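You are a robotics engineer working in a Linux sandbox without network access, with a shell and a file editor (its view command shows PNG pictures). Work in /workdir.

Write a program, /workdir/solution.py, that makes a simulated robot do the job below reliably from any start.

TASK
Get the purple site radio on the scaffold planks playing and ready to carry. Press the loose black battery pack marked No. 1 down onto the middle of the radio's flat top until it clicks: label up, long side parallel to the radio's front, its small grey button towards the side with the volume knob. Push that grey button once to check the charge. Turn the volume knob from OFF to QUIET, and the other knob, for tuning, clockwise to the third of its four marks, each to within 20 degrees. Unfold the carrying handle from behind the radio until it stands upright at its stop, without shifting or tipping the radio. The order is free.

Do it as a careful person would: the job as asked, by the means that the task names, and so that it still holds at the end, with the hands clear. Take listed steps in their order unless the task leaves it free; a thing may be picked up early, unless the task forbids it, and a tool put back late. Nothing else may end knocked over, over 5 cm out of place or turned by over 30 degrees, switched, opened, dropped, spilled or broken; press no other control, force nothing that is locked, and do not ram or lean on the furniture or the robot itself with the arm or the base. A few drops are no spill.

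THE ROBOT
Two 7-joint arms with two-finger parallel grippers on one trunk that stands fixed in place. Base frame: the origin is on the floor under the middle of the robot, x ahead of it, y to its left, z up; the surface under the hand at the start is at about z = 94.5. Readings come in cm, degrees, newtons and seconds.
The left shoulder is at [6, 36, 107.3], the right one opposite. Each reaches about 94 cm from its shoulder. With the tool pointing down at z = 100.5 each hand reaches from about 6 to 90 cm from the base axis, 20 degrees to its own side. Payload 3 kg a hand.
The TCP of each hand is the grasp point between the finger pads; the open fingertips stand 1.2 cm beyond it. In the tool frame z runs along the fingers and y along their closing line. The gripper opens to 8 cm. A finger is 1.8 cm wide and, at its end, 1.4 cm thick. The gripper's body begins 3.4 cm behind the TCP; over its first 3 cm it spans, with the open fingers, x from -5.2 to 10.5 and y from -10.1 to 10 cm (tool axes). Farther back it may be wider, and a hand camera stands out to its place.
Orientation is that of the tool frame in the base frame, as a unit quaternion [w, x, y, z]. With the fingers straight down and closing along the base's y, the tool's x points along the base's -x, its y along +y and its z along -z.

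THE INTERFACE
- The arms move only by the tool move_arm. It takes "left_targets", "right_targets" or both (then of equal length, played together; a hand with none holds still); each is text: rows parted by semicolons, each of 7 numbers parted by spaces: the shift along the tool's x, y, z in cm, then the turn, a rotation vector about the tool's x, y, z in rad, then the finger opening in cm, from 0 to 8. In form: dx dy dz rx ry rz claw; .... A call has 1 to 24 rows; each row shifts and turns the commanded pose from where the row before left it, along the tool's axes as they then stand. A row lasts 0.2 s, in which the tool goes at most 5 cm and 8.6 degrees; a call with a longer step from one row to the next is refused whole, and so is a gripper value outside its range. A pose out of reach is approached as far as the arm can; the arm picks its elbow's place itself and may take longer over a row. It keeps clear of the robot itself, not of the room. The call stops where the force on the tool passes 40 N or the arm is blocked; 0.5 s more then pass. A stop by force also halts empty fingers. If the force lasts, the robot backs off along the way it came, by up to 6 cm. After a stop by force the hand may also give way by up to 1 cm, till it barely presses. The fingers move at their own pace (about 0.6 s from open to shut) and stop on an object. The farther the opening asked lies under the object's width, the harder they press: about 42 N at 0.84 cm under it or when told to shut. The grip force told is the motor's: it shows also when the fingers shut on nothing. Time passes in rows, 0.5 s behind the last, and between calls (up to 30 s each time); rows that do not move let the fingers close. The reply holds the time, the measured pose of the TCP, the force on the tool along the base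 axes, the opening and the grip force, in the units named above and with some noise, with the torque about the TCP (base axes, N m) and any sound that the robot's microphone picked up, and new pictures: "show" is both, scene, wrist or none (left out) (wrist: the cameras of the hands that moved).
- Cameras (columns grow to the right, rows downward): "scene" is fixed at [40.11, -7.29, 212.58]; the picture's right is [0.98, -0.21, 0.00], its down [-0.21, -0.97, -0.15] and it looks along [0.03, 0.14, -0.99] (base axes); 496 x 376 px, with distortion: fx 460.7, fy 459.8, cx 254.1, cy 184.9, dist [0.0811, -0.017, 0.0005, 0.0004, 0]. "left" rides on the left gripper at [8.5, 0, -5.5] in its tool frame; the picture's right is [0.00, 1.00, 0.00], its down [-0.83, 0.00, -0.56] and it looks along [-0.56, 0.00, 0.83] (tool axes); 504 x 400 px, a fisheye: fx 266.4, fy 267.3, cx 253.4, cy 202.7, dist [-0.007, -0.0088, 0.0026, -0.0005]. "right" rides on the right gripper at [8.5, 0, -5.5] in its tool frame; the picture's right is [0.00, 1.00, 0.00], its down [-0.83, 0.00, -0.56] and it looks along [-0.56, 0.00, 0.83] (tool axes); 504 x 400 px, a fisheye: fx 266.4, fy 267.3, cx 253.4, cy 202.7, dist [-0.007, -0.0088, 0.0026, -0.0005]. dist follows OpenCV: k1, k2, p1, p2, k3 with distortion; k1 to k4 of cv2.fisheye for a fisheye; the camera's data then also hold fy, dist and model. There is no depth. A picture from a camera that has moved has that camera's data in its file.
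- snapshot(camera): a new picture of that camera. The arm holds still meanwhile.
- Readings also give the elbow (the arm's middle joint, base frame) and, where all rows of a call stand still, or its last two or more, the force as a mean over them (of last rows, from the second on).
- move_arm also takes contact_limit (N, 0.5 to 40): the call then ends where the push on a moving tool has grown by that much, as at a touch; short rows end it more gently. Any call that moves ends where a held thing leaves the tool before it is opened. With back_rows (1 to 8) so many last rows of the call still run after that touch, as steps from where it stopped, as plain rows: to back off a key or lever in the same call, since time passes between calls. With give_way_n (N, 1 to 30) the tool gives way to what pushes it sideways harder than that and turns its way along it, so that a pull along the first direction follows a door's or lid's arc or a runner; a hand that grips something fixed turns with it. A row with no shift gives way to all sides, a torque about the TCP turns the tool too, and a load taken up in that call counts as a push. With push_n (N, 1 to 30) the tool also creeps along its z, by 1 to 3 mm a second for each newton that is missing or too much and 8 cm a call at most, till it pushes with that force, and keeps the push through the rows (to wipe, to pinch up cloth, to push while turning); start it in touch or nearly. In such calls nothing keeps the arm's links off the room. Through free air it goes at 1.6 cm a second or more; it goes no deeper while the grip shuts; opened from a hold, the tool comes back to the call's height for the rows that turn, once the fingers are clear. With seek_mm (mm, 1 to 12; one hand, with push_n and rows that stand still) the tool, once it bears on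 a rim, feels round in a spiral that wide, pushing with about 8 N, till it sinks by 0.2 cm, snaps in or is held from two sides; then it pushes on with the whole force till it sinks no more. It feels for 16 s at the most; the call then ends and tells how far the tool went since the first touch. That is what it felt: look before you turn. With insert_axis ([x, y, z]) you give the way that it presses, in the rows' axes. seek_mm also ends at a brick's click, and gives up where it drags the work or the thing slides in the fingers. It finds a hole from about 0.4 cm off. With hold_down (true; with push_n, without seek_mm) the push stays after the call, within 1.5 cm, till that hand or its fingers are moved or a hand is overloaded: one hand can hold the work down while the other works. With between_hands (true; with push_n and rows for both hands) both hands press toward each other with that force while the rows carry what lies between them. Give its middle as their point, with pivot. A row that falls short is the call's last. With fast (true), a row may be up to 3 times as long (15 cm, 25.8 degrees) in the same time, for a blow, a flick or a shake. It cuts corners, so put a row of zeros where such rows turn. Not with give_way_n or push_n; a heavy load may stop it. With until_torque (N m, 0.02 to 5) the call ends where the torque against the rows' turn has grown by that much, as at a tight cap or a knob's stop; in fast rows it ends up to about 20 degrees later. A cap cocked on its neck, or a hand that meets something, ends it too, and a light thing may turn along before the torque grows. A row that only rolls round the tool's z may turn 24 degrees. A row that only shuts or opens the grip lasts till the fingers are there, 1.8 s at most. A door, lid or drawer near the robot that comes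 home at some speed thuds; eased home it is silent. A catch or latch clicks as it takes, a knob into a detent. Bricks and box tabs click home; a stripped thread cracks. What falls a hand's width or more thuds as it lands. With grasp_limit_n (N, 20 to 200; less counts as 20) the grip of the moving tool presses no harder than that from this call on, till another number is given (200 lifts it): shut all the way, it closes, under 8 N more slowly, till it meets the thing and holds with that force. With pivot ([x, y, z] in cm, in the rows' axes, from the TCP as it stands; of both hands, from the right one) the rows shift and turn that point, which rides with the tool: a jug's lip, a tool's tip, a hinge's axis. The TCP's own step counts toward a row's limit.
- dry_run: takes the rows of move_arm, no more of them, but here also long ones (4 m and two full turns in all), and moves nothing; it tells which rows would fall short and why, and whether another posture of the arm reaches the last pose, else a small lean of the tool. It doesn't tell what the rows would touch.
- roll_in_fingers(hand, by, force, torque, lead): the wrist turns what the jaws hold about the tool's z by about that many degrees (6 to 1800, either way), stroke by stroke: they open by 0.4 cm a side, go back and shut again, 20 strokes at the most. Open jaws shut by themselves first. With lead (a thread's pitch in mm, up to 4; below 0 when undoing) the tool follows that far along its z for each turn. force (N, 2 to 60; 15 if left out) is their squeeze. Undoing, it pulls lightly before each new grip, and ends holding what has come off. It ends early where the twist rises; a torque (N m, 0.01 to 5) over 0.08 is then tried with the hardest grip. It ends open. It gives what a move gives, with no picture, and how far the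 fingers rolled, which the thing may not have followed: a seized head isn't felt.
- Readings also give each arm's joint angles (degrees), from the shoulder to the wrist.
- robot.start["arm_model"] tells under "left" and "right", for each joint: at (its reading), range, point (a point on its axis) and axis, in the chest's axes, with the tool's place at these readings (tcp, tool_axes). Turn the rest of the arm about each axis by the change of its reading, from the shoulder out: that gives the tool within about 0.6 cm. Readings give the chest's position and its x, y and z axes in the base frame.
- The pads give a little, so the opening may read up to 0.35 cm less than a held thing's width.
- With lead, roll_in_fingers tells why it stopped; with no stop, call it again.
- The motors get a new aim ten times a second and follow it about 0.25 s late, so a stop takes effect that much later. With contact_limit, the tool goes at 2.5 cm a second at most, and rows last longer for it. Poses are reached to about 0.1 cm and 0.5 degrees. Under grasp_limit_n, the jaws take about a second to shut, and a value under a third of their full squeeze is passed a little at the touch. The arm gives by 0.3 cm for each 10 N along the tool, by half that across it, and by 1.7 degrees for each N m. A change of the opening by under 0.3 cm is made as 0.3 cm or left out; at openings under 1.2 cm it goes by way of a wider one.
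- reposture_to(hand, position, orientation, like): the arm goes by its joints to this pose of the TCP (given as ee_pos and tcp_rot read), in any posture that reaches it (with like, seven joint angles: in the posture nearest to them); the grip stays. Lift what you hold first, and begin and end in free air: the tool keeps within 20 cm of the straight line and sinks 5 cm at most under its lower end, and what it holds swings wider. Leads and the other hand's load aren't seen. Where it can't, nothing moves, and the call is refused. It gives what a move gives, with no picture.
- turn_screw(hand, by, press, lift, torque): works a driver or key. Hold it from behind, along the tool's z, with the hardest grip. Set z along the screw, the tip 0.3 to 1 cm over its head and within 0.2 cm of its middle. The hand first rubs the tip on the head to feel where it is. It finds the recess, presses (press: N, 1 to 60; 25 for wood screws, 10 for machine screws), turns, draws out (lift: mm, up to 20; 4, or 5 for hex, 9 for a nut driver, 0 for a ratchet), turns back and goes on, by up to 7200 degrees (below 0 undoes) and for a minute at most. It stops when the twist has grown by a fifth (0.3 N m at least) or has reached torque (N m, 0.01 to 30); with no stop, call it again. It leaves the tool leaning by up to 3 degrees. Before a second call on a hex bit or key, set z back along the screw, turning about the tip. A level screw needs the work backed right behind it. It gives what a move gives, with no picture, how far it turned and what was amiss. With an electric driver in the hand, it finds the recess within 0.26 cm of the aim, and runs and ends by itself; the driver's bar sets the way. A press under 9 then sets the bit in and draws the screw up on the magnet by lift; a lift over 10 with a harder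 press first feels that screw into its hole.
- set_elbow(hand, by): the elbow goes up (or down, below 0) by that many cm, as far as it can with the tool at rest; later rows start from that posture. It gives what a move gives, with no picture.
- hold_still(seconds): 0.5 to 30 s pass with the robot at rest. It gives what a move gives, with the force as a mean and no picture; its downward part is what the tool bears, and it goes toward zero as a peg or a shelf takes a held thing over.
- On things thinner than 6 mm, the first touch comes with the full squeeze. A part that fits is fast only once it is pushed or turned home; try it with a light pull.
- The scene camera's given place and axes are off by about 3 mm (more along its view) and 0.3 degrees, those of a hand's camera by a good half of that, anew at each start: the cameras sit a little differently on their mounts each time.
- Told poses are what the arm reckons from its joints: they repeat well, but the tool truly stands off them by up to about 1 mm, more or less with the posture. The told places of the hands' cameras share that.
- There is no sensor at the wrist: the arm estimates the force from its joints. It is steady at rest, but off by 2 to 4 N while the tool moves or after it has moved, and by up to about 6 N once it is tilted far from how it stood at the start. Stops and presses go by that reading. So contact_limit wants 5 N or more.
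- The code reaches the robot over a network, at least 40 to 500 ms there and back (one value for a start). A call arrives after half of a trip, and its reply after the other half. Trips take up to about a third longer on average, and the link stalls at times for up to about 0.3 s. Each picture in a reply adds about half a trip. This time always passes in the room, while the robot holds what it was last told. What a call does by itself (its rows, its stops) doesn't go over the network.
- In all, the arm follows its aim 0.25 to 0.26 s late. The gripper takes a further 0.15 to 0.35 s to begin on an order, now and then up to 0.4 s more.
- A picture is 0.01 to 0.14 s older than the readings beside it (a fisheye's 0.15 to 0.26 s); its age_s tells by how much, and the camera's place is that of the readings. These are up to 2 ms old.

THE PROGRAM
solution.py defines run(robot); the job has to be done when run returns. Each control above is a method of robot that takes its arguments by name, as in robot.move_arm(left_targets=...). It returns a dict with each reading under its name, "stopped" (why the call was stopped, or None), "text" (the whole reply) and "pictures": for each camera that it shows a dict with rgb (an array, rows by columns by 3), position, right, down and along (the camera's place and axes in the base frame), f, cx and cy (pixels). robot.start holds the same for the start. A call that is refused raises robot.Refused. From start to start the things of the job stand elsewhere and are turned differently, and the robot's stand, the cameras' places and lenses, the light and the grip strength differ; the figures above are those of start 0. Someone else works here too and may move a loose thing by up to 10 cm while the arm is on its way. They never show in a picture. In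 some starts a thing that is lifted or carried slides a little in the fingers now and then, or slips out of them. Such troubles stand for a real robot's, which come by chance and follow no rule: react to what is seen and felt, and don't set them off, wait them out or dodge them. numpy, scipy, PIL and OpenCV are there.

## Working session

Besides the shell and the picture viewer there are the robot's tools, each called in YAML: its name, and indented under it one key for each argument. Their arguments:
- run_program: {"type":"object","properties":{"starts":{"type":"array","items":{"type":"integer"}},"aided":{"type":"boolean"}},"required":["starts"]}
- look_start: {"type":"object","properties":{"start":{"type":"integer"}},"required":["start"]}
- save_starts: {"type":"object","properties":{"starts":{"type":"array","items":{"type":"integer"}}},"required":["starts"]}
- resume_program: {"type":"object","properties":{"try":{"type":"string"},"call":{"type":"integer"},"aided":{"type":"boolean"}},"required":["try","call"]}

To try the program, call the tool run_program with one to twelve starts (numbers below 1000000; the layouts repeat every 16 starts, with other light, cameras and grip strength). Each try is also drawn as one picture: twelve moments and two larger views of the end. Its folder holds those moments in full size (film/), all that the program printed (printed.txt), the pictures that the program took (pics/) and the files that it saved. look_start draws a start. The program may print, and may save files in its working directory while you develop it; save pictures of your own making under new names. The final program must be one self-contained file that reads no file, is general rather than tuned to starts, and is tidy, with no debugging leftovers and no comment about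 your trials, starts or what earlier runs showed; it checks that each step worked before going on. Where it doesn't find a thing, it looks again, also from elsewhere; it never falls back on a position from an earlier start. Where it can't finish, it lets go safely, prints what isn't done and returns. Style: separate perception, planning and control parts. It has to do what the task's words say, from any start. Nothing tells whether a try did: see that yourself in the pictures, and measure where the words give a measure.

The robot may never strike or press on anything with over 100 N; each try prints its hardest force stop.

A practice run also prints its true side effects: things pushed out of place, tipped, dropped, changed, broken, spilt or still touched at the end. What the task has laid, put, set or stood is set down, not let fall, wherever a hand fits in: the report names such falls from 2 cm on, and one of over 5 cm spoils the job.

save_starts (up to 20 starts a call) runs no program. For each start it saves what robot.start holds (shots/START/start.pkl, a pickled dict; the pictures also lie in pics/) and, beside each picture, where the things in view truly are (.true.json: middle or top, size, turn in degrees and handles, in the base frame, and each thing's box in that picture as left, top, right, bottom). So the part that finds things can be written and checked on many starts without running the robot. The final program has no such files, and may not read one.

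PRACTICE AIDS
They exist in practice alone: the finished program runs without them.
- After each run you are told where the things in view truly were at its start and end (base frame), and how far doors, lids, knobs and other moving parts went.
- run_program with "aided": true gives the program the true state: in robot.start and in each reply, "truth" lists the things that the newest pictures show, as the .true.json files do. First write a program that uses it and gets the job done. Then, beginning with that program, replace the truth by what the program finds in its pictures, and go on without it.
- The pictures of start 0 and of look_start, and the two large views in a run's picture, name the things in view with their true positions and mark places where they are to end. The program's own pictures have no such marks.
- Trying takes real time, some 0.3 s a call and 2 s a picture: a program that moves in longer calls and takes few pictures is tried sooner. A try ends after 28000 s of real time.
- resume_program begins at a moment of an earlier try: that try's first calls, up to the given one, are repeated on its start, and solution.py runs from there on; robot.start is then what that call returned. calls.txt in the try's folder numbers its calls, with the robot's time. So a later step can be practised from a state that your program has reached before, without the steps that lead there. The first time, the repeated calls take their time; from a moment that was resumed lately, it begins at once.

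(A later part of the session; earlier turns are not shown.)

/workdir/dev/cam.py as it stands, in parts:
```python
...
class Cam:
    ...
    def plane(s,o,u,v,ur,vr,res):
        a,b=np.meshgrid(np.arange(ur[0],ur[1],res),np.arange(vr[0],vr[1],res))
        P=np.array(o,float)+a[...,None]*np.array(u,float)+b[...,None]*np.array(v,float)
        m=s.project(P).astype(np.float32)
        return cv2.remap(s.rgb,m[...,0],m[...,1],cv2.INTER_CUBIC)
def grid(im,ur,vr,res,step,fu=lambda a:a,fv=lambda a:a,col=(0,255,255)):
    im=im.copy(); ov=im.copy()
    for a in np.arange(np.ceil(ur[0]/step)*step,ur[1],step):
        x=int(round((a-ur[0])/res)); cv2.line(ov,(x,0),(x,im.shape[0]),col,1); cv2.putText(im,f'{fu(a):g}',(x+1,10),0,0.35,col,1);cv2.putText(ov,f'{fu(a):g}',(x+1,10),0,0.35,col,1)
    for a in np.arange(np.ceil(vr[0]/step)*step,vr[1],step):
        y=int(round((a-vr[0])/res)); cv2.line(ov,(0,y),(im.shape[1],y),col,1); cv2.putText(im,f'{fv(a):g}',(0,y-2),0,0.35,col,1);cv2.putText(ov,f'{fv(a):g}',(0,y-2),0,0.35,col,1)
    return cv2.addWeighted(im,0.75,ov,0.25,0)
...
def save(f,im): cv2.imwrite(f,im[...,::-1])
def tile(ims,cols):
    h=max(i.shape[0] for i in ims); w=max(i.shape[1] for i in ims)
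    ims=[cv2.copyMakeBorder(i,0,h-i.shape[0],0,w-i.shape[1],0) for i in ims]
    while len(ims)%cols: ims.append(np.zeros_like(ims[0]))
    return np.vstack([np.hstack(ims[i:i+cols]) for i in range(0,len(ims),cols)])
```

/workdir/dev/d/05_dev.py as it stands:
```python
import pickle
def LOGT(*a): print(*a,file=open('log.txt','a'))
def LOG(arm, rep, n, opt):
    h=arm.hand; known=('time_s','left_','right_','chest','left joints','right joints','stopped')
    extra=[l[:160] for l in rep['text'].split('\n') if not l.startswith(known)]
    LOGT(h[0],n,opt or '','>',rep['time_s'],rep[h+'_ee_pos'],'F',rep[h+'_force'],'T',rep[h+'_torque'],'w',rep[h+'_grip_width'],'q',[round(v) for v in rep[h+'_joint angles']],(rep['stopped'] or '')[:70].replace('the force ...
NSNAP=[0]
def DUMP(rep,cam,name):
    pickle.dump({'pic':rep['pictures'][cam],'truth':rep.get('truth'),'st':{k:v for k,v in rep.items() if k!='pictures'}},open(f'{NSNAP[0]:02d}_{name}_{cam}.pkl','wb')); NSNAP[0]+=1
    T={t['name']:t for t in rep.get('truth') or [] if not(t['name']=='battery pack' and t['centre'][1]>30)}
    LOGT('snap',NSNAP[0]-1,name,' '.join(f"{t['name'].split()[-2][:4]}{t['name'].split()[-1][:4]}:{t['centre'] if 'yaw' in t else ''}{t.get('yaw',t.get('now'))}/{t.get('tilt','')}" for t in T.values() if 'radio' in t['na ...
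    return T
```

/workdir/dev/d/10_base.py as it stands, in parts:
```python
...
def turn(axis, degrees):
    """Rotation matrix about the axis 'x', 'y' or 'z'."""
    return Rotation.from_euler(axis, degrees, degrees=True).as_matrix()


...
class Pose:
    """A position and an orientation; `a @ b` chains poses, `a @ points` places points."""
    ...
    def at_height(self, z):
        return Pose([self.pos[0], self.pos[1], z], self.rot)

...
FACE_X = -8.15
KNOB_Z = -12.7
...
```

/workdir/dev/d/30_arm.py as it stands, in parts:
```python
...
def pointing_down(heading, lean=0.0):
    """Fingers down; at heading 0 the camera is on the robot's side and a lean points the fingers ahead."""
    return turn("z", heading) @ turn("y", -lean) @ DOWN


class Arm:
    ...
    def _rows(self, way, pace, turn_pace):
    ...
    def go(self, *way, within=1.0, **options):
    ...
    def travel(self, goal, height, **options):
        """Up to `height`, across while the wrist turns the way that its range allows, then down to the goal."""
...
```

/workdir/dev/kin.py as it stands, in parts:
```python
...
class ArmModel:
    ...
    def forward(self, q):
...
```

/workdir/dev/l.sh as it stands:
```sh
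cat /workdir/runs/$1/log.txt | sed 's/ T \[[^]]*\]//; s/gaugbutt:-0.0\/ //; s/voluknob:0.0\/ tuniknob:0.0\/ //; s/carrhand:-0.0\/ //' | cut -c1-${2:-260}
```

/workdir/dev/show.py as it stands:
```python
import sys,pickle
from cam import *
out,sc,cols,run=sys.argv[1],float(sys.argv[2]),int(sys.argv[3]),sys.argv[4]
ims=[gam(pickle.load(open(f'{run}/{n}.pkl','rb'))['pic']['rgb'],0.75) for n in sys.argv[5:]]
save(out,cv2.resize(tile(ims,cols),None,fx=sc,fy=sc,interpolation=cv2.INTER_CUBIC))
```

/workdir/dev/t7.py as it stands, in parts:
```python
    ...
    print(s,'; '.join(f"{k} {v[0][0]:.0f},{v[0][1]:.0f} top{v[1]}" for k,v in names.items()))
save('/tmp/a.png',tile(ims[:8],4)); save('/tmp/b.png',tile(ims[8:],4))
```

```bash
cd /workdir/dev; cat kin.py; python -c "
import pickle
s=pickle.load(open('../shots/0/start.pkl','rb'))
import pprint; pprint.pprint(s['arm_model'],width=200,compact=True)
for n in range(16):
    s=pickle.load(open(f'../shots/{n}/start.pkl','rb')); print(n,s['chest position'],s['left_ee_pos'],s['right_ee_pos'])
"; for s in 96 97 100 102 103 107 110; do echo == $s; grep -n -i -E "reach|leant|other arm" ../runs/022_start$s/log.txt | sed 's/ T \[[^]]*\]//' | cut -c1-330; done
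```

```text
import numpy as np
from scipy.spatial.transform import Rotation as Rot

def rotvec(v):
    return Rot.from_rotvec(v).as_matrix()

def axis_rot(a, t):
    K = np.array([[0, -a[2], a[1]], [a[2], 0, -a[0]], [-a[1], a[0], 0]])
    return np.eye(3) + np.sin(t) * K + (1 - np.cos(t)) * K @ K

class ArmModel:
    def __init__(self, start, hand):
        m = start["arm_model"][hand]
        origin = np.array(start["chest position"], float)
        chest = np.array(start["chest axes"], float).T
        self.at = np.radians(m["at"])
        self.low, self.high = np.radians(m["range"]).T
        self.points = np.array(m["point"]) @ chest.T + origin
        axes = np.array(m["axis"]) @ chest.T
        self.axes = axes / np.linalg.norm(axes, axis=1, keepdims=True)
        self.tcp = chest @ np.array(m["tcp"]) + origin
        self.tool = Rot.from_matrix(chest @ np.array(m["tool_axes"]).T).as_matrix()

    def forward(self, q):
        R, t = np.eye(3), np.zeros(3)
        points, axes = [], []
        for p, a, d in zip(self.points, self.axes, q - self.at):
            points.append(R @ p + t)
            axes.append(R @ a)
            J = axis_rot(a, d)
            t = t + R @ (p - J @ p)
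            R = R @ J
        return R @ self.tcp + t, R @ self.tool, np.array(points), np.array(axes)

    def solve(self, pos, R, seed, margin=0.05, it=80):
        q = np.array(seed, float)
        for _ in range(it):
            p, Rn, pts, ax = self.forward(q)
            e = np.r_[pos - p, 30 * Rot.from_matrix(R @ Rn.T).as_rotvec()]
            if np.linalg.norm(e) < 0.02:
                return q
            J = np.vstack([np.cross(ax, p - pts).T, 30 * ax.T])
            dq = J.T @ np.linalg.solve(J @ J.T + 4 * np.eye(6), e)
            q = np.clip(q + dq * min(1, 0.4 / np.abs(dq).max()), self.low + margin, self.high - margin)
        return None
{'left': {'at': [24.5, -23.79, 6.59, 71.46, 3.54, 132.09, 32.87],
          'axis': [[0.0, 0.0, -1.0], [0.4147, 0.9099, 0.0], [0.367, -0.1673, -0.915], [0.5076, 0.8604, 0.0463], [-0.6224, 0.4033, -0.6708], [0.5434, 0.8394, 0.0005], [-0.0009, 0.0, 1.0]],
          'point': [[6.0, 36.0, 0.0], [6.0, 36.0, 0.0], [-5.6, 41.29, 28.92], [0.83, 37.31, 32.22], [19.82, 24.4, 64.09], [19.82, 24.4, 64.09], [27.21, 19.62, 53.39]],
          'range': [[-164.0, 164.0], [-99.0, 99.0], [-164.0, 164.0], [6.0, 174.0], [-164.0, 164.0], [-33.0, 179.0], [-209.0, 119.0]],
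          'slides': [False, False, False, False, False, False, False],
          'tcp': [27.22, 19.62, 43.39],
          'tool_axes': [[-1.0, 0.0008, -0.0009], [0.0008, 1.0, 0.0], [0.0009, 0.0, -1.0]]},
 'right': {'at': [22.88, -14.85, 8.2, 77.9, 2.36, 116.78, 31.84],
           'axis': [[0.0, 0.0, 1.0], [-0.3888, 0.9213, 0.0], [-0.2361, -0.0996, 0.9666], [-0.5118, 0.8583, -0.0365], [0.7582, 0.4713, 0.4507], [-0.528, 0.8493, 0.0002], [0.0, 0.0002, -1.0]],
           'point': [[6.0, -36.0, 0.0], [6.0, -36.0, 0.0], [-1.46, -39.15, 30.54], [5.35, -35.0, 32.64], [31.13, -18.57, 57.3], [31.13, -18.57, 57.3], [38.61, -13.93, 46.6]],
           'range': [[-164.0, 164.0], [-99.0, 99.0], [-164.0, 164.0], [6.0, 174.0], [-164.0, 164.0], [-33.0, 179.0], [-209.0, 119.0]],
           'slides': [False, False, False, False, False, False, False],
           'tcp': [38.61, -13.92, 36.6],
           'tool_axes': [[-1.0, -0.0005, 0.0], [-0.0005, 1.0, 0.0002], [0.0, 0.0002, -1.0]]}}
0 [-0.02, -0.0, 107.31] [27.21, 19.62, 150.68] [38.6, -13.93, 143.91]
1 [0.01, 0.0, 107.29] [41.64, 24.95, 143.89] [33.47, -2.59, 143.89]
2 [-0.01, -0.0, 107.3] [40.53, 26.7, 143.93] [32.46, -8.54, 143.92]
3 [0.0, -0.0, 107.31] [26.81, 20.18, 148.49] [32.82, -7.01, 143.89]
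4 [-0.0, 0.01, 107.3] [32.07, 9.9, 143.85] [37.86, -15.88, 143.9]
5 [0.01, -0.02, 107.29] [36.59, 18.62, 143.96] [32.51, -8.49, 143.89]
6 [0.02, 0.01, 107.3] [36.41, 19.13, 143.92] [32.7, -7.53, 143.93]
7 [0.0, 0.01, 107.32] [41.39, 25.37, 143.91] [32.41, -8.74, 143.88]
8 [-0.02, -0.01, 107.28] [32.91, 6.75, 147.36] [28.35, -17.99, 150.06]
9 [0.01, -0.0, 107.31] [37.39, 17.03, 143.93] [32.56, -8.29, 143.89]
10 [-0.01, -0.01, 107.27] [41.28, 31.58, 143.93] [33.47, -3.17, 143.81]
11 [-0.01, 0.02, 107.3] [29.16, 16.69, 148.18] [32.23, -9.23, 143.91]
12 [0.01, 0.0, 107.3] [29.65, 15.77, 147.12] [32.93, -6.77, 143.82]
13 [0.01, 0.01, 107.3] [27.43, 19.42, 149.78] [33.34, -4.14, 143.91]
14 [-0.02, -0.0, 107.29] [41.72, 24.84, 143.87] [31.99, -10.23, 143.86]
15 [0.02, -0.01, 107.3] [28.92, 17.13, 149.96] [37.99, -15.72, 143.86]
== 96
== 97
== 100
== 102
== 103
== 107
== 110
```

View /workdir/runs/022_start99/film.png

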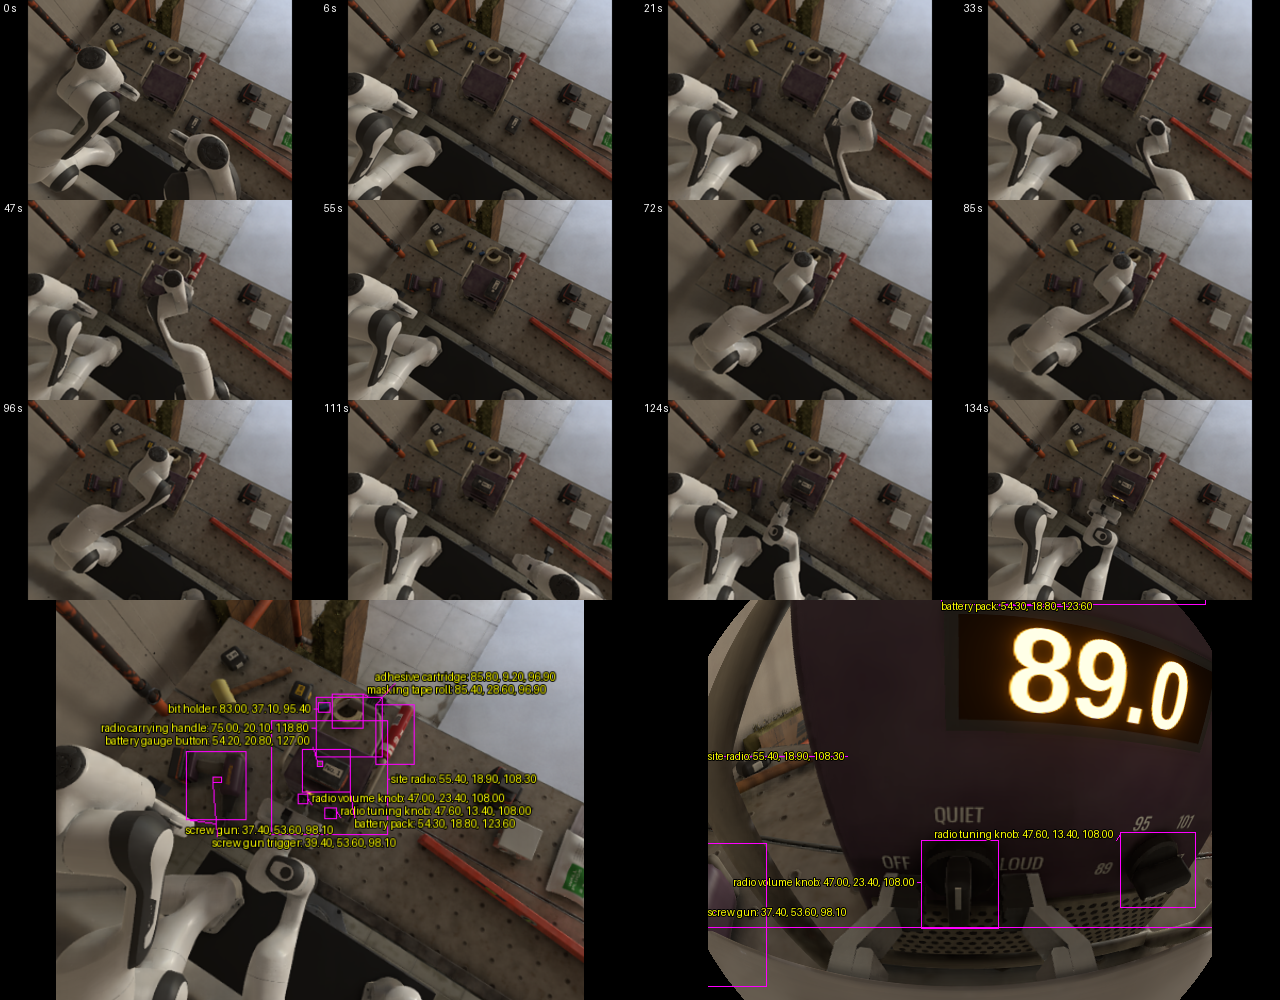

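```bash
cd /workdir; sed -n '70,84p' runs/022_start106/calls.txt | cut -c1-150; grep -n snapshot runs/022_start99/calls.txt | cut -c1-100 | tail -4; tail -3 runs/022_start105/calls.txt | cut -c1-600; cat runs/022_start105/printed.txt | head; ls runs/022_start105
```

```text
70 103.2 s move_arm
71 104.3 s hold_still
72 104.4 s snapshot
73 108.0 s move_arm
74 108.7 s move_arm
75 111.6 s move_arm
76 113.2 s move_arm
77 114.2 s hold_still
78 114.3 s snapshot
79 117.7 s move_arm
80 123.8 s move_arm
81 124.6 s move_arm
82 128.7 s move_arm
83 129.4 s move_arm
84 130.2 s move_arm
64:64 91.7 s snapshot
70:70 101.6 s snapshot
76:76 117.2 s snapshot
79:79 121.5 s snapshot
35 53.9 s hold_still
36 54.0 s snapshot
37 55.9 s move_arm
Traceback (most recent call last):
  File "solution.py", line 256, in run
    R.travel(put.shifted([0,0,3.2]),put.pos[2]+3.2,pace=3); W.look('right','carry')
    ~~~~~~~~^^^^^^^^^^^^^^^^^^^^^^^^^^^^^^^^^^^^^^^^^^^^^^
  File "solution.py", line 190, in travel
    self.go(*way, Pose(high[1], goal.rot), goal, **options)
00_start_scene.pkl
01_top_left.pkl
02_top_left.pkl
03_packhigh_right.pkl
04_packhigh_right.pkl
05_drag_right.pkl
06_dragged_right.pkl
07_packlow_right.pkl
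08_held_right.pkl
calls.txt
film
film.png
log.txt
pics
printed.txt
solution.py
```

```bash
cd /workdir/dev/d; cat > t_knob.py <<'EOF'

def run(robot):
    readings=dict(robot.start)
    if 'arm_model' not in robot.start:
        robot.start['arm_model']={h:{'point':[[6,36*s,0]]} for h,s in(('left',1),('right',-1))}
    L,R=Arm(robot,'left',readings),Arm(robot,'right',readings)
    radio=Pose([52.6,17.1,120.7],turn('z',-2))
    AHEAD=turn('y',-90)@pointing_down(180)
    def knob(y,back,a): return radio@Pose([FACE_X-back,y,KNOB_Z],turn('x',a)@AHEAD)
    def dry(arm,*way,pace=1.0):
        rows=arm._rows(way,pace,30)[:24]
        t="; ".join(" ".join(f"{v:.4f}" for v in (*row, 3)) for row in rows)
        r=robot.dry_run(**{arm.hand+'_targets':t}); LOGT('DRY',len(rows),r['text'][:400].replace('\n',' | '))
    R.claw=3
    ready=Pose([30,-20,135],pointing_down(180)); R.travel(ready,134)
    R.go(knob(-17,7,0).at_height(125),knob(-15,7,0),knob(-8,7,0))
    for p,h in (((24,42,140),0),((20,24,155),0),((18,22,158),-45),((26,20,152),0),((20,55,145),0)):
        try:
            L.go(Pose(p,pointing_down(h)))
        except Trouble as e: LOGT(e)
        LOGT('elbow',readings['left_elbow'])
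        for back in(4.5,7,10):
            dry(R,knob(-8,back,0),knob(12,back,0))
EOF
cat 10_base.py 05_dev.py 30_arm.py t_knob.py > ../../solution.py
```

```text
(no output)
```

resume_program:
  try: "022_start106"
  call: 79
  aided: true

```text
start 106: the program ran to its end; ended at 141 s after 23 calls; force stops 0; side effects: none; picture: runs/023_start106/film.png
truly, at the start (base frame, cm): site radio middle [51.6, 17.1, 108.3], turned -92.0 degrees; radio volume knob middle [43.6, 22.4, 108.0], turned to 0.0 degrees (shut 0.0, open 180.0); radio tuning knob middle [43.3, 12.4, 108.0], turned to 0.0 degrees (shut 0.0, open 210.0); radio carrying handle middle [71.2, 16.6, 118.8], turned to -0.0 degrees (shut 0.0, open 90.0)
truly, at the end (base frame, cm): site radio middle [51.6, 17.1, 108.3], turned -92.0 degrees; battery gauge button middle [50.6, 19.2, 127.0], slid to -0.0 (shut 0.0, open 0.3); radio volume knob middle [43.6, 22.4, 108.0], turned to 0.0 degrees (shut 0.0, open 180.0); radio tuning knob middle [43.3, 12.4, 108.0], turned to 0.0 degrees (shut 0.0, open 210.0); radio carrying handle middle [71.2, 16.6, 118.8], turned to -0.0 degrees (shut 0.0, open 90.0); battery pack middle [50.5, 17.2, 123.6], turned -92.0 degrees; screw gun bit middle [28.2, 47.8, 98.2], turned to -0.2 degrees (shut 0.0, open 360.0)
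truly, parts that move: radio volume knob turns from 0 (shut) to 180 (open) degrees: 0 at the start, 0 to 0 on the way, 0 at the end; radio tuning knob turns from 0 (shut) to 210 (open) degrees: 0 at the start, 0 to 0 on the way, 0 at the end; radio carrying handle turns from 0 (shut) to 90 (open) degrees: -0 at the start, -0 to -0 on the way, -0 at the end; screw gun bit turns from 0 (shut) to 360 (open) degrees: -0.2 at the start, -0.2 to -0.2 on the way, -0.2 at the end; battery gauge button slides from 0 (shut) to 3 (open) mm: -0 at the start, -0 to -0 on the way, -0 at the end
```

```bash
cd /workdir; sh dev/l.sh 023_start106 420
```

```text
r 25  > 123.8 [30.02, -20.12, 135.04] F [1.0, 0.7, 0.0] w 2.96 q [136, -71, -28, 107, -39, 134, -83]  
r 25  > 124.6 [30.02, -20.13, 135.05] F [1.0, 0.7, 0.0] w 2.96 q [136, -71, -28, 107, -39, 134, -83]  
r 18  > 129.5 [37.28, 9.72, 108.02] F [-0.6, -0.4, 0.3] w 2.96 q [147, 15, -74, 134, -92, 70, -39]  
l 1  > 130.2 [23.95, 42.04, 139.96] F [-0.2, -1.2, -0.5] w 8.0 q [-30, -50, 4, 109, 3, 121, -26]  
elbow [-10.02, 26.1, 133.98]
DRY 23 right hand would fall short: row 12, 13, 14, 15, 16, 17, 18, 19, 20, 21, 22, 23 (row 12: the arm would meet the other arm; short by 0.9 cm and 0.0 degrees; no clear posture reaches the last pose from here; it does with the tool turned by [0.0, 0.0, 30.0] degrees about the base axes)
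DRY 21 right hand would fall short: row 9, 10, 11, 12, 13, 14, 15, 16, 17, 18, 19, 20, 21 (row 9: the arm would meet the other arm; short by 1.0 cm and 0.0 degrees; no clear posture reaches the last pose from here; it does with the tool turned by [0.0, 0.0, 30.0] degrees about the base axes)
DRY 24 right hand would fall short: row 11, 12, 13, 14, 15, 16, 17, 18, 19, 20, 21, 22, 23, 24 (row 11: the arm would meet the other arm; short by 0.6 cm and 0.0 degrees; no clear posture reaches the last pose from here; it does with the tool turned by [-1.0, -21.0, 21.0] degrees about the base axes)
l 6  > 132.3 [20.04, 23.94, 155.05] F [-0.2, -1.7, -1.0] w 8.0 q [-35, -31, 20, 56, 22, 151, 3]  
elbow [-0.29, 28.0, 138.3]
DRY 23 right hand would fall short: row 12, 13, 14, 15, 16, 17, 18, 19, 20, 21, 22, 23 (row 12: the arm would meet the other arm; short by 0.9 cm and 0.0 degrees; no clear posture reaches the last pose from here; it does with the tool turned by [0.0, 0.0, 30.0] degrees about the base axes)
DRY 21 right hand would fall short: row 9, 10, 11, 12, 13, 14, 15, 16, 17, 18, 19, 20, 21 (row 9: the arm would meet the other arm; short by 0.6 cm and 0.0 degrees; no clear posture reaches the last pose from here; it does with the tool turned by [0.0, 0.0, 30.0] degrees about the base axes)
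DRY 24 right hand would fall short: row 12, 13, 14, 15, 16, 17, 18, 19, 20, 21, 22, 23, 24 (row 12: the arm would meet the other arm; short by 1.0 cm and 0.0 degrees; no clear posture reaches the last pose from here; it does with the tool turned by [-1.0, -21.0, 21.0] degrees about the base axes)
l 6  > 135.7 [18.09, 22.08, 157.82] F [0.4, -2.0, 1.2] w 8.0 q [26, -7, 14, 27, 5, 160, 0]  
elbow [8.7, 32.5, 139.7]
DRY 23 every row is in reach
DRY 21 right hand would fall short: row 17, 18, 19, 20, 21 (row 17: the arm would meet the other arm; short by 0.8 cm and 0.0 degrees; no clear posture reaches the last pose from here; it does with the tool turned by [0.0, 0.0, 15.0] degrees about the base axes)
DRY 24 right hand would fall short: row 15, 16, 17, 18, 19, 20, 21, 22, 23, 24 (row 15: the arm would meet the other arm; short by 0.5 cm and 0.0 degrees; no clear posture reaches the last pose from here; it does with the tool turned by [0.0, 0.0, 30.0] degrees about the base axes)
l 6  > 137.8 [25.92, 19.97, 152.16] F [-0.4, -0.9, -0.4] w 8.0 q [18, -23, 10, 66, 6, 136, 32]  
elbow [1.0, 36.1, 139.6]
DRY 23 every row is in reach
DRY 21 right hand would fall short: row 14, 15, 16, 17, 18, 19, 20, 21 (row 14: the arm would meet the other arm; short by 0.6 cm and 0.0 degrees; no clear posture reaches the last pose from here; it does with the tool turned by [0.0, 0.0, 15.0] degrees about the base axes)
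DRY 24 right hand would fall short: row 13, 14, 15, 16, 17, 18, 19, 20, 21, 22, 23, 24 (row 13: the arm would meet the other arm; short by 0.6 cm and 0.0 degrees; no clear posture reaches the last pose from here; it does with the tool turned by [0.0, 0.0, 30.0] degrees about the base axes)
l 9  > 140.3 [20.14, 54.99, 144.86] F [-0.4, -1.3, -0.2] w 8.0 q [23, -49, -23, 91, -24, 134, -10]  
elbow [-10.21, 46.51, 133.69]
DRY 23 every row is in reach
DRY 21 right hand would fall short: row 17, 18, 19, 20, 21 (row 17: the arm would meet the other arm; short by 0.8 cm and 0.0 degrees; no clear posture reaches the last pose from here; it does with the tool turned by [0.0, 0.0, 15.0] degrees about the base axes)
DRY 24 right hand would fall short: row 15, 16, 17, 18, 19, 20, 21, 22, 23, 24 (row 15: the arm would meet the other arm; short by 0.8 cm and 0.0 degrees; no clear posture reaches the last pose from here; it does with the tool turned by [0.0, 0.0, 30.0] degrees about the base axes)
```

```bash
cd /workdir/dev; cat > t8.py <<'EOF'
import pickle,numpy as np
from kin import *
from scipy.optimize import least_squares
s=pickle.load(open('../shots/0/start.pkl','rb'))
np.set_printoptions(precision=1,suppress=True,linewidth=200)
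D=np.diag([-1.,1,-1])
for hand,sg in(('left',1),('right',-1)):
  m=ArmModel(s,hand)
  for q1 in(20,30,40,50):
    for p in((24,42,140),(24,44,144)):
        def f(x):
            q=np.r_[np.radians(q1),x]; P,R,_,_=m.forward(q)
            return np.r_[P-np.array(p)*[1,sg,1],30*Rot.from_matrix(D@R.T).as_rotvec()]
        r=least_squares(f,np.radians([-49,-23,91,-24,134,-10]))
        q=np.r_[np.radians(q1),r.x]; _,_,pts,_=m.forward(q)
        print(hand,p,np.degrees(q),round(r.cost,3),pts[3],pts[4])
EOF
python t8.py; python - <<'EOF'
import pickle,glob
for n in range(16):
    import json
    t=json.load(open(glob.glob(f'/workdir/shots/{n}/pics/*scene.true.json')[0]))
    if n==0: print([x['name'] for x in (t if isinstance(t,list) else t['things'])])
EOF
```

```text
left (24, 42, 140) [ 20.  -52.7 -11.9 108.3 -11.3 123.2   6.5] 0.0 [-12.4  44.5 132.9] [ 15.3  43.  160.7]
left (24, 44, 144) [ 20.  -47.3 -13.5  97.6 -12.6 128.2   2.9] 0.0 [-10.1  43.9 134.6] [ 15.2  44.4 164.7]
left (24, 42, 140) [ 30.  -54.4 -14.3 107.9 -14.2 124.9  13.4] 0.0 [-11.2  48.3 132.2] [ 15.4  44.  160.7]
left (24, 44, 144) [ 30.  -49.1 -15.7  97.1 -15.5 129.9   9.5] 0.0 [ -9.1  47.3 134. ] [ 15.3  45.4 164.7]
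left (24, 42, 140) [ 40.  -56.6 -16.2 107.3 -17.  126.9  20.5] 0.0 [ -9.4  51.9 131.3] [ 15.8  45.1 160.7]
left (24, 44, 144) [ 40.  -51.3 -17.4  96.5 -18.3 131.9  16.4] 0.0 [ -7.6  50.6 133.2] [ 15.6  46.5 164.7]
left (24, 42, 140) [ 50.  -59.  -17.6 106.7 -19.6 129.4  27.9] 0.0 [ -6.9  55.3 130.3] [ 16.2  46.1 160.7]
left (24, 44, 144) [ 50.  -53.7 -18.6  95.8 -21.1 134.5  23.7] 0.0 [ -5.4  53.7 132.3] [ 15.9  47.5 164.7]
right (24, 42, 140) [ 20.  -52.7 -11.9 108.3 -11.3 123.2   6.5] 0.0 [-12.4 -44.5 132.9] [ 15.3 -43.  160.7]
right (24, 44, 144) [ 20.  -47.3 -13.5  97.6 -12.6 128.2   2.8] 0.0 [-10.1 -43.9 134.6] [ 15.2 -44.4 164.7]
right (24, 42, 140) [ 30.  -54.4 -14.3 107.9 -14.2 124.9  13.4] 0.0 [-11.2 -48.3 132.2] [ 15.4 -44.  160.7]
right (24, 44, 144) [ 30.  -49.1 -15.7  97.1 -15.5 129.9   9.5] 0.0 [ -9.1 -47.3 134. ] [ 15.3 -45.4 164.7]
right (24, 42, 140) [ 40.  -56.6 -16.2 107.3 -17.  126.9  20.5] 0.0 [ -9.4 -51.9 131.3] [ 15.8 -45.1 160.7]
right (24, 44, 144) [ 40.  -51.3 -17.4  96.5 -18.3 131.9  16.4] 0.0 [ -7.6 -50.6 133.2] [ 15.6 -46.5 164.7]
right (24, 42, 140) [ 50.  -59.  -17.6 106.7 -19.6 129.4  27.9] 0.0 [ -6.9 -55.3 130.3] [ 16.2 -46.1 160.7]
right (24, 44, 144) [ 50.  -53.7 -18.5  95.8 -21.1 134.5  23.7] 0.0 [ -5.4 -53.7 132.3] [ 15.9 -47.5 164.7]
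['site radio', 'battery gauge button', 'radio volume knob', 'radio tuning knob', 'radio carrying handle']
```

```bash
cd /workdir/dev; cat > t9.py <<'EOF'
import pickle,glob
from cam import *
ims=[]
for d in sorted(glob.glob('../runs/022_*'))+['../runs/021_start13','../runs/021_start8']:
    p=pickle.load(open(d+'/00_start_scene.pkl','rb'))
    im=np.ascontiguousarray(p['pic']['rgb']); cv2.putText(im,d[-3:],(5,20),0,0.7,(255,255,0),2); ims.append(im)
save('/tmp/a.png',tile(ims[:12],4))
EOF
python t9.py
```

```text
(no output)
```

View /tmp/a.png

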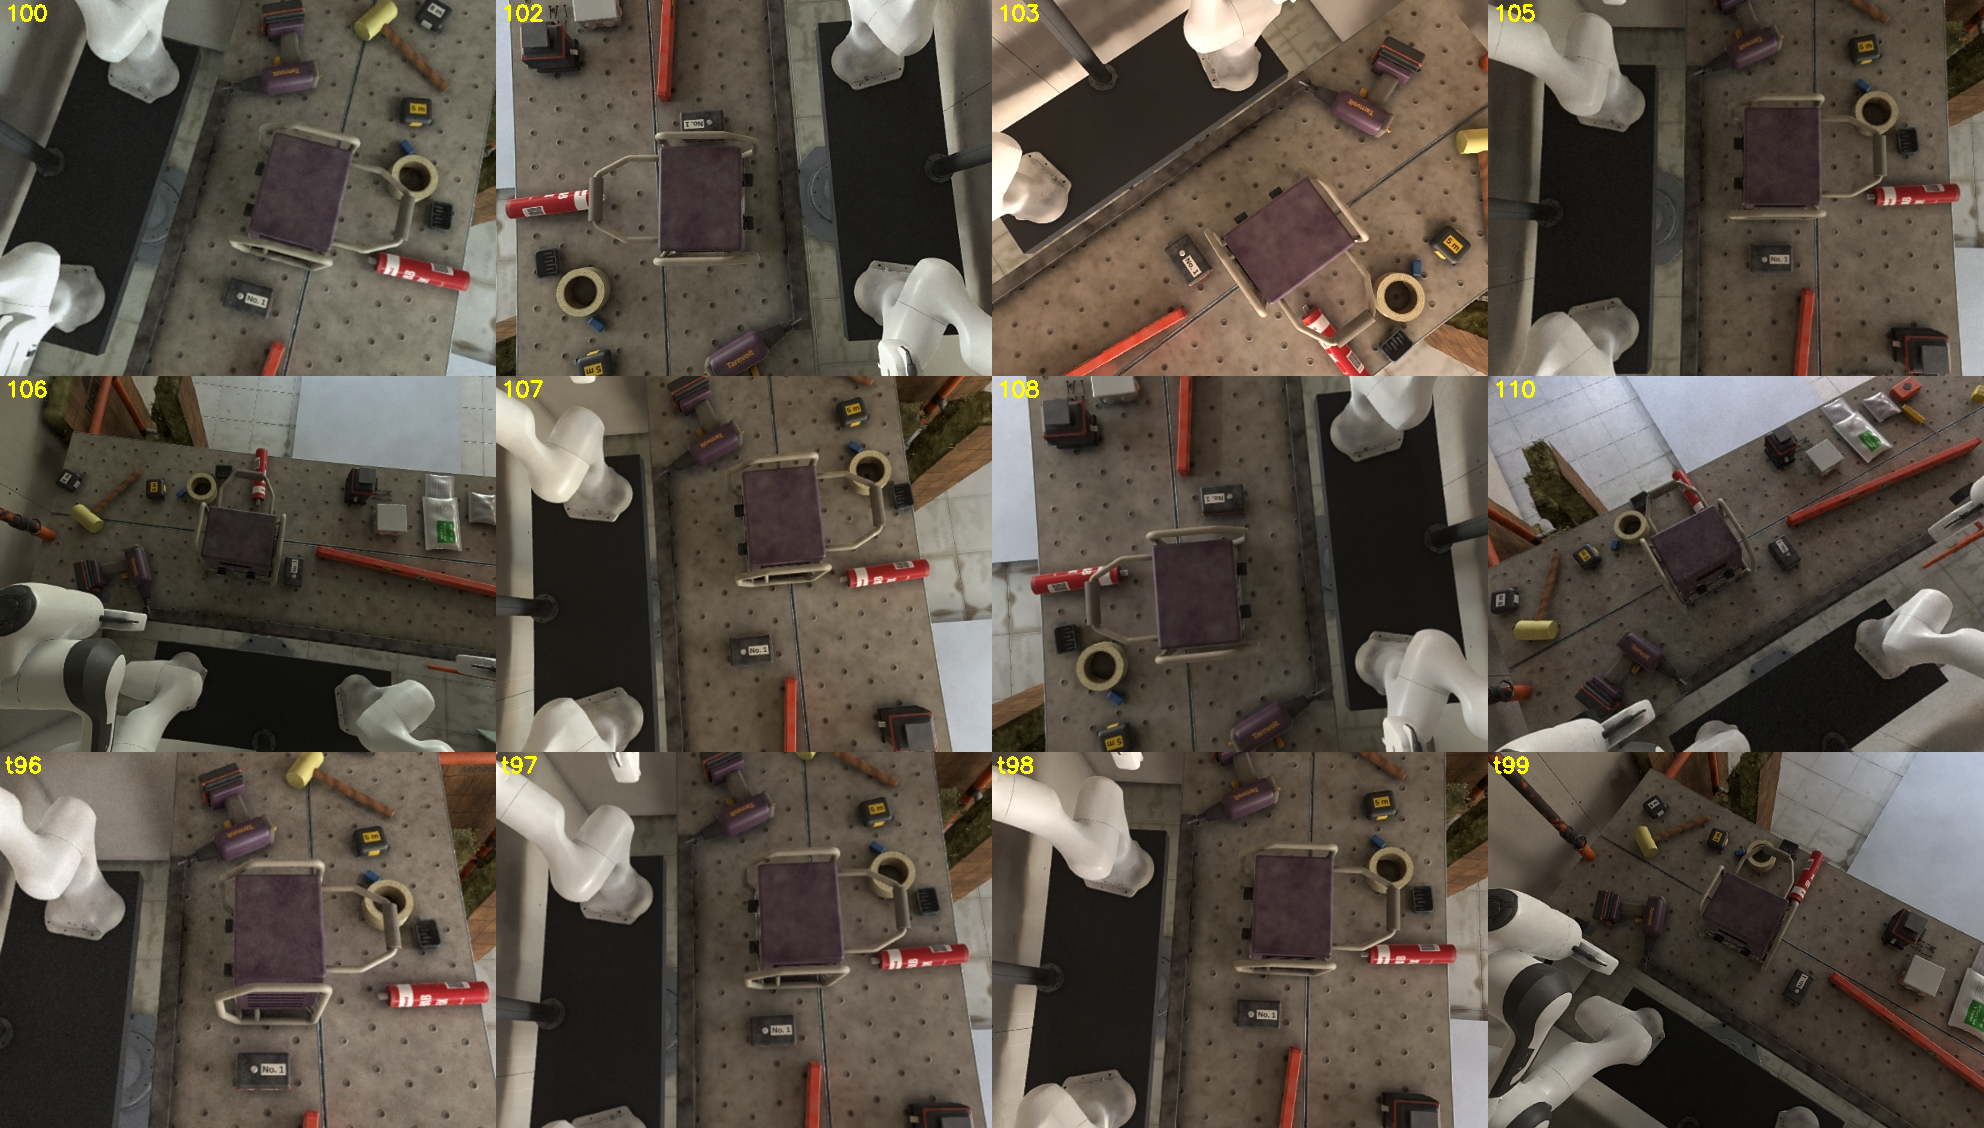

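```bash
cd /workdir/dev; ls ../runs/022_start102/*.pkl | xargs -n1 basename | tr '\n' ' '; python show.py /tmp/a.png 0.95 4 ../runs/022_start102 $(ls ../runs/022_start102/*.pkl | xargs -n1 basename | sed 's/.pkl//' | sed -n '2,17p')
```

```text
00_start_scene.pkl 01_top_left.pkl 02_top_left.pkl 03_packhigh_right.pkl 04_packhigh_right.pkl 05_drag_right.pkl 06_dragged_right.pkl 07_packlow_right.pkl 08_held_right.pkl 09_carry_right.pkl 10_ontop_scene.pkl 11_ontop_left.pkl 12_ontoplow_left.pkl 13_gripped_left.pkl 14_hover_left.pkl 15_pressed_left.pkl 16_seated_left.pkl 17_lit_left.pkl 18_front_right.pkl 19_knob_right.pkl 20_front_right.pkl 21_knob_right.pkl 22_front_right.pkl 23_handle0_left.pkl 24_handle0b_left.pkl 25_handle0_left.pkl 26_handle30_left.pkl 27_handle60_left.pkl 28_handlehalf_left.pkl 29_handleup_left.pkl 30_handleup2_left.pkl 31_end_scene.pkl 
```

View /tmp/a.png

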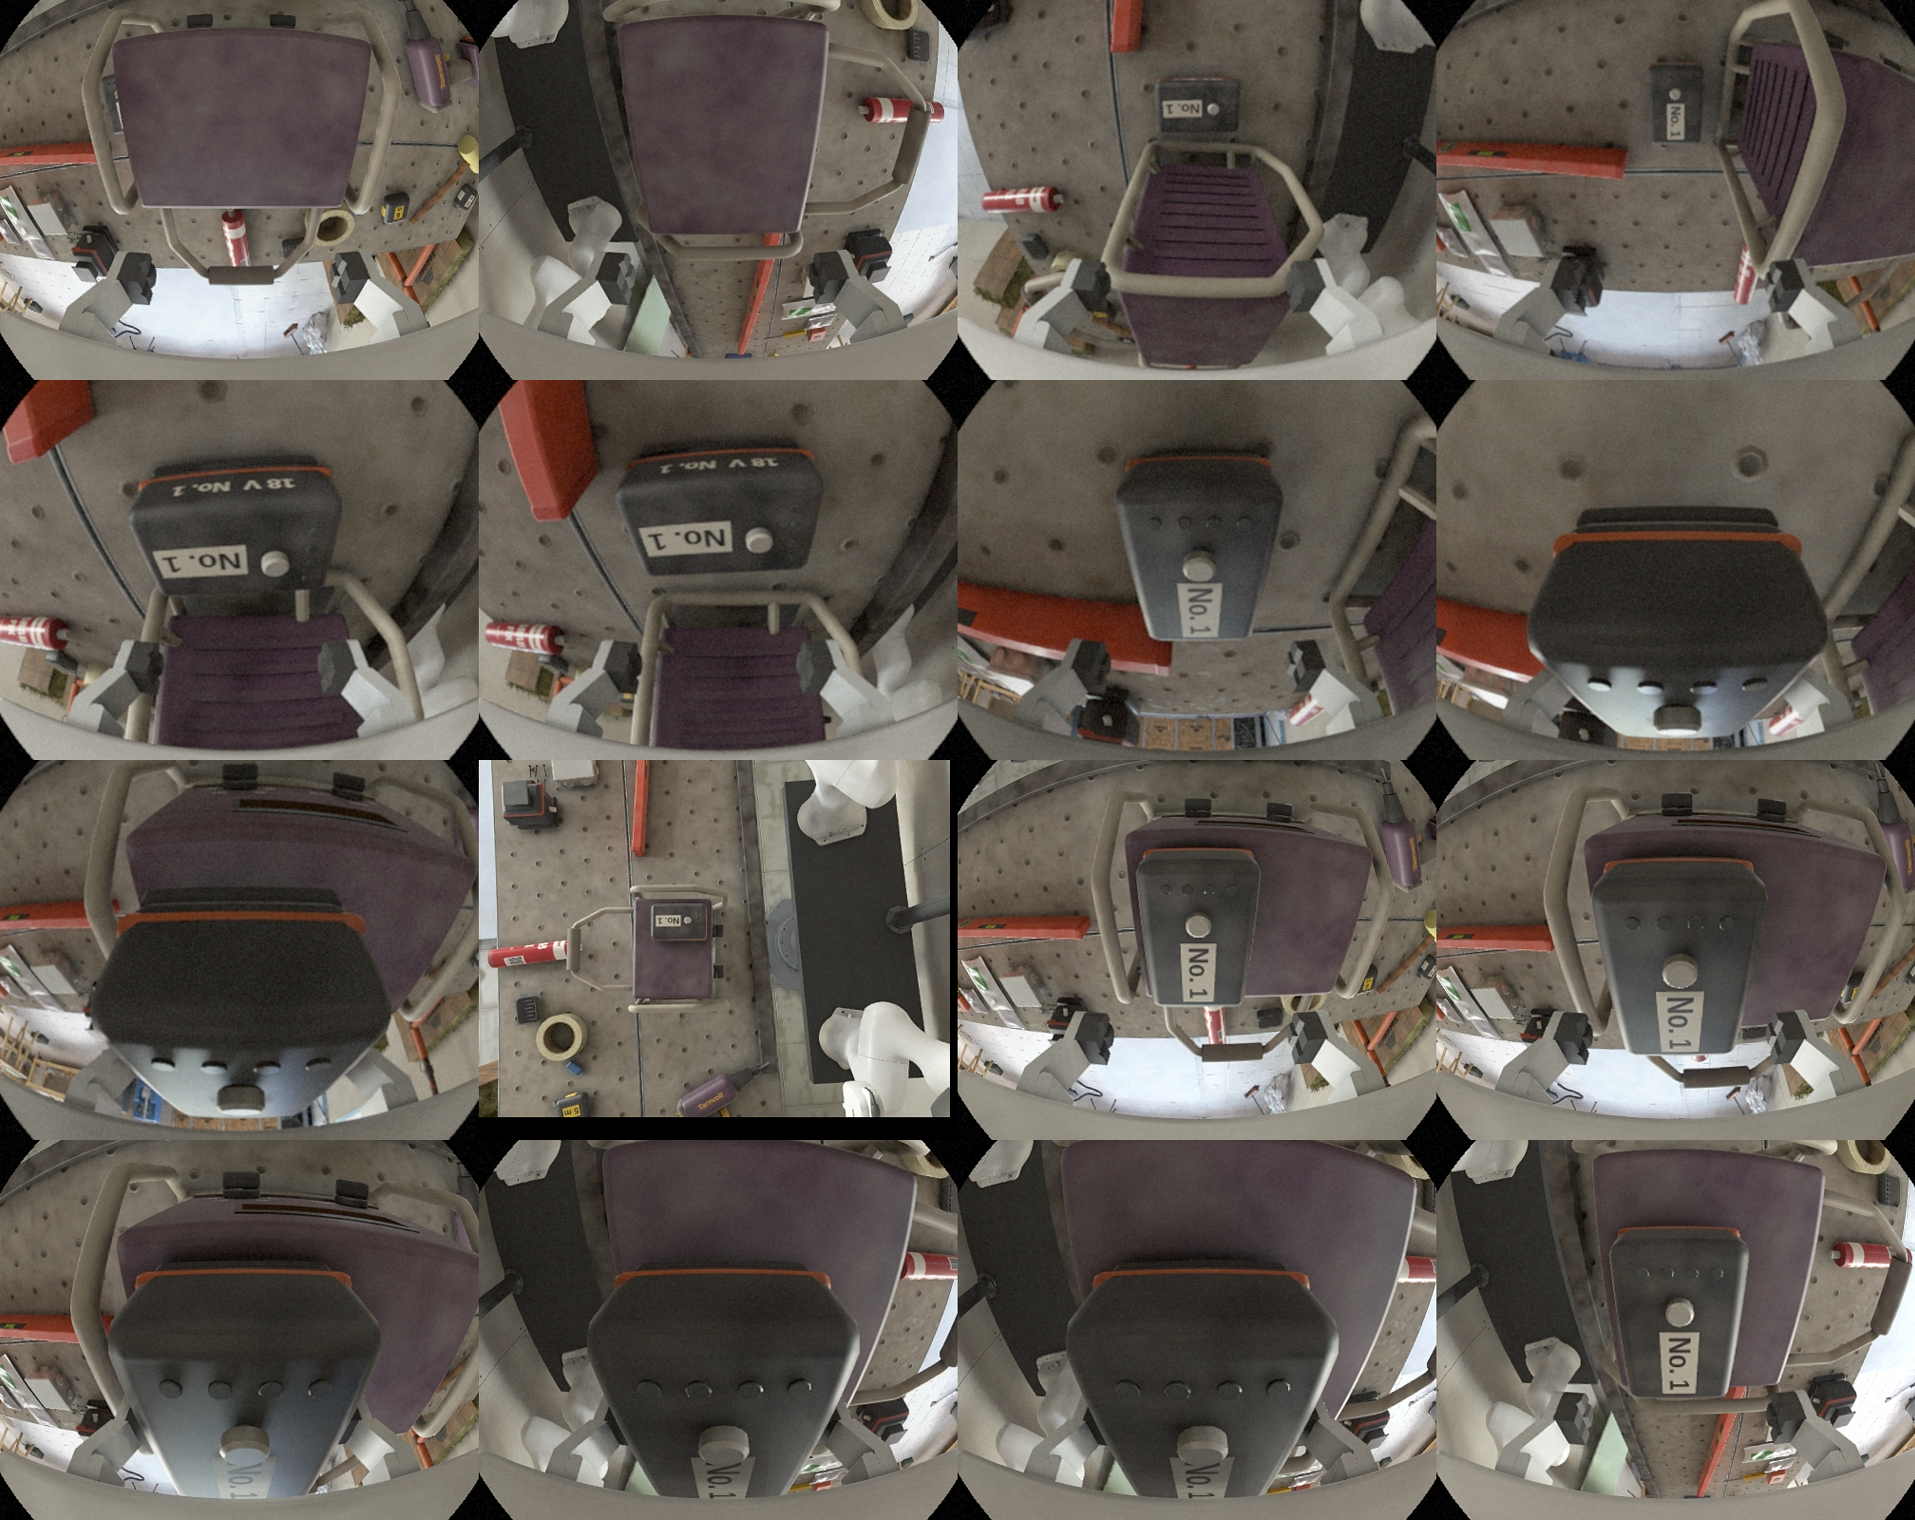

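```bash
cd /workdir/dev; cat > data.py <<'EOF'
import pickle,glob,os,numpy as np
exec(open('/workdir/dev/d/10_base.py').read())
def load(run):
    out=[]
    for f in sorted(glob.glob(run+'/*.pkl')):
        d=pickle.load(open(f,'rb')); n=os.path.basename(f)[:-4].split('_'); d['n'],d['tag'],d['cam']=int(n[0]),n[1],n[2]
        T={t['name']:t for t in d['truth'] or [] if not(t['name']=='battery pack' and t['centre'][1]>30)}; d['T']=T
        d['radio']=d['pack']=None
        if 'site radio' in T:
            t=T['site radio']; R=turn('z',t['yaw']+90); d['radio']=Pose(np.array(t['centre'])+R@[1.05-0.22*t['tilt'],0,12.4],R)
        if 'battery pack' in T:
            t=T['battery pack']; d['pack']=Pose(np.array(t['centre'])+[0,0,2.9],turn('z',t['yaw']))
        out.append(d)
    return out
RUNS=sorted(glob.glob('/workdir/runs/022_*'))+['/workdir/runs/021_start13','/workdir/runs/021_start8']
EOF
cat > t10.py <<'EOF'
from data import *; from cam import *
ims=[];acc=[]
for r in RUNS:
    for d in load(r):
        if d['tag']=='ontop' and d['cam']=='left':
            c=Cam(d['pic']); P=d['pack']
            im=c.plane(P.pos,P.rot[:,0],-P.rot[:,1],(-7,7),(-4.5,4.5),0.025); acc.append(im)
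ims=[grid(gam(a),(-7,7),(-4.5,4.5),0.025,1) for a in acc[:5]+[np.mean(acc,0)]]
save('/tmp/a.png',tile(ims,3))
ims=[]
for r in RUNS[:9]:
    d=load(r)[1]; c=Cam(d['pic']); P=d['radio']
    im=c.plane(P.pos,-P.rot[:,1],-P.rot[:,0],(-12,12),(-10,10),0.05); ims.append(grid(gam(im),(-12,12),(-10,10),0.05,4))
save('/tmp/b.png',tile(ims[:8],4))
EOF
python t10.py
```

```text
(no output)
```

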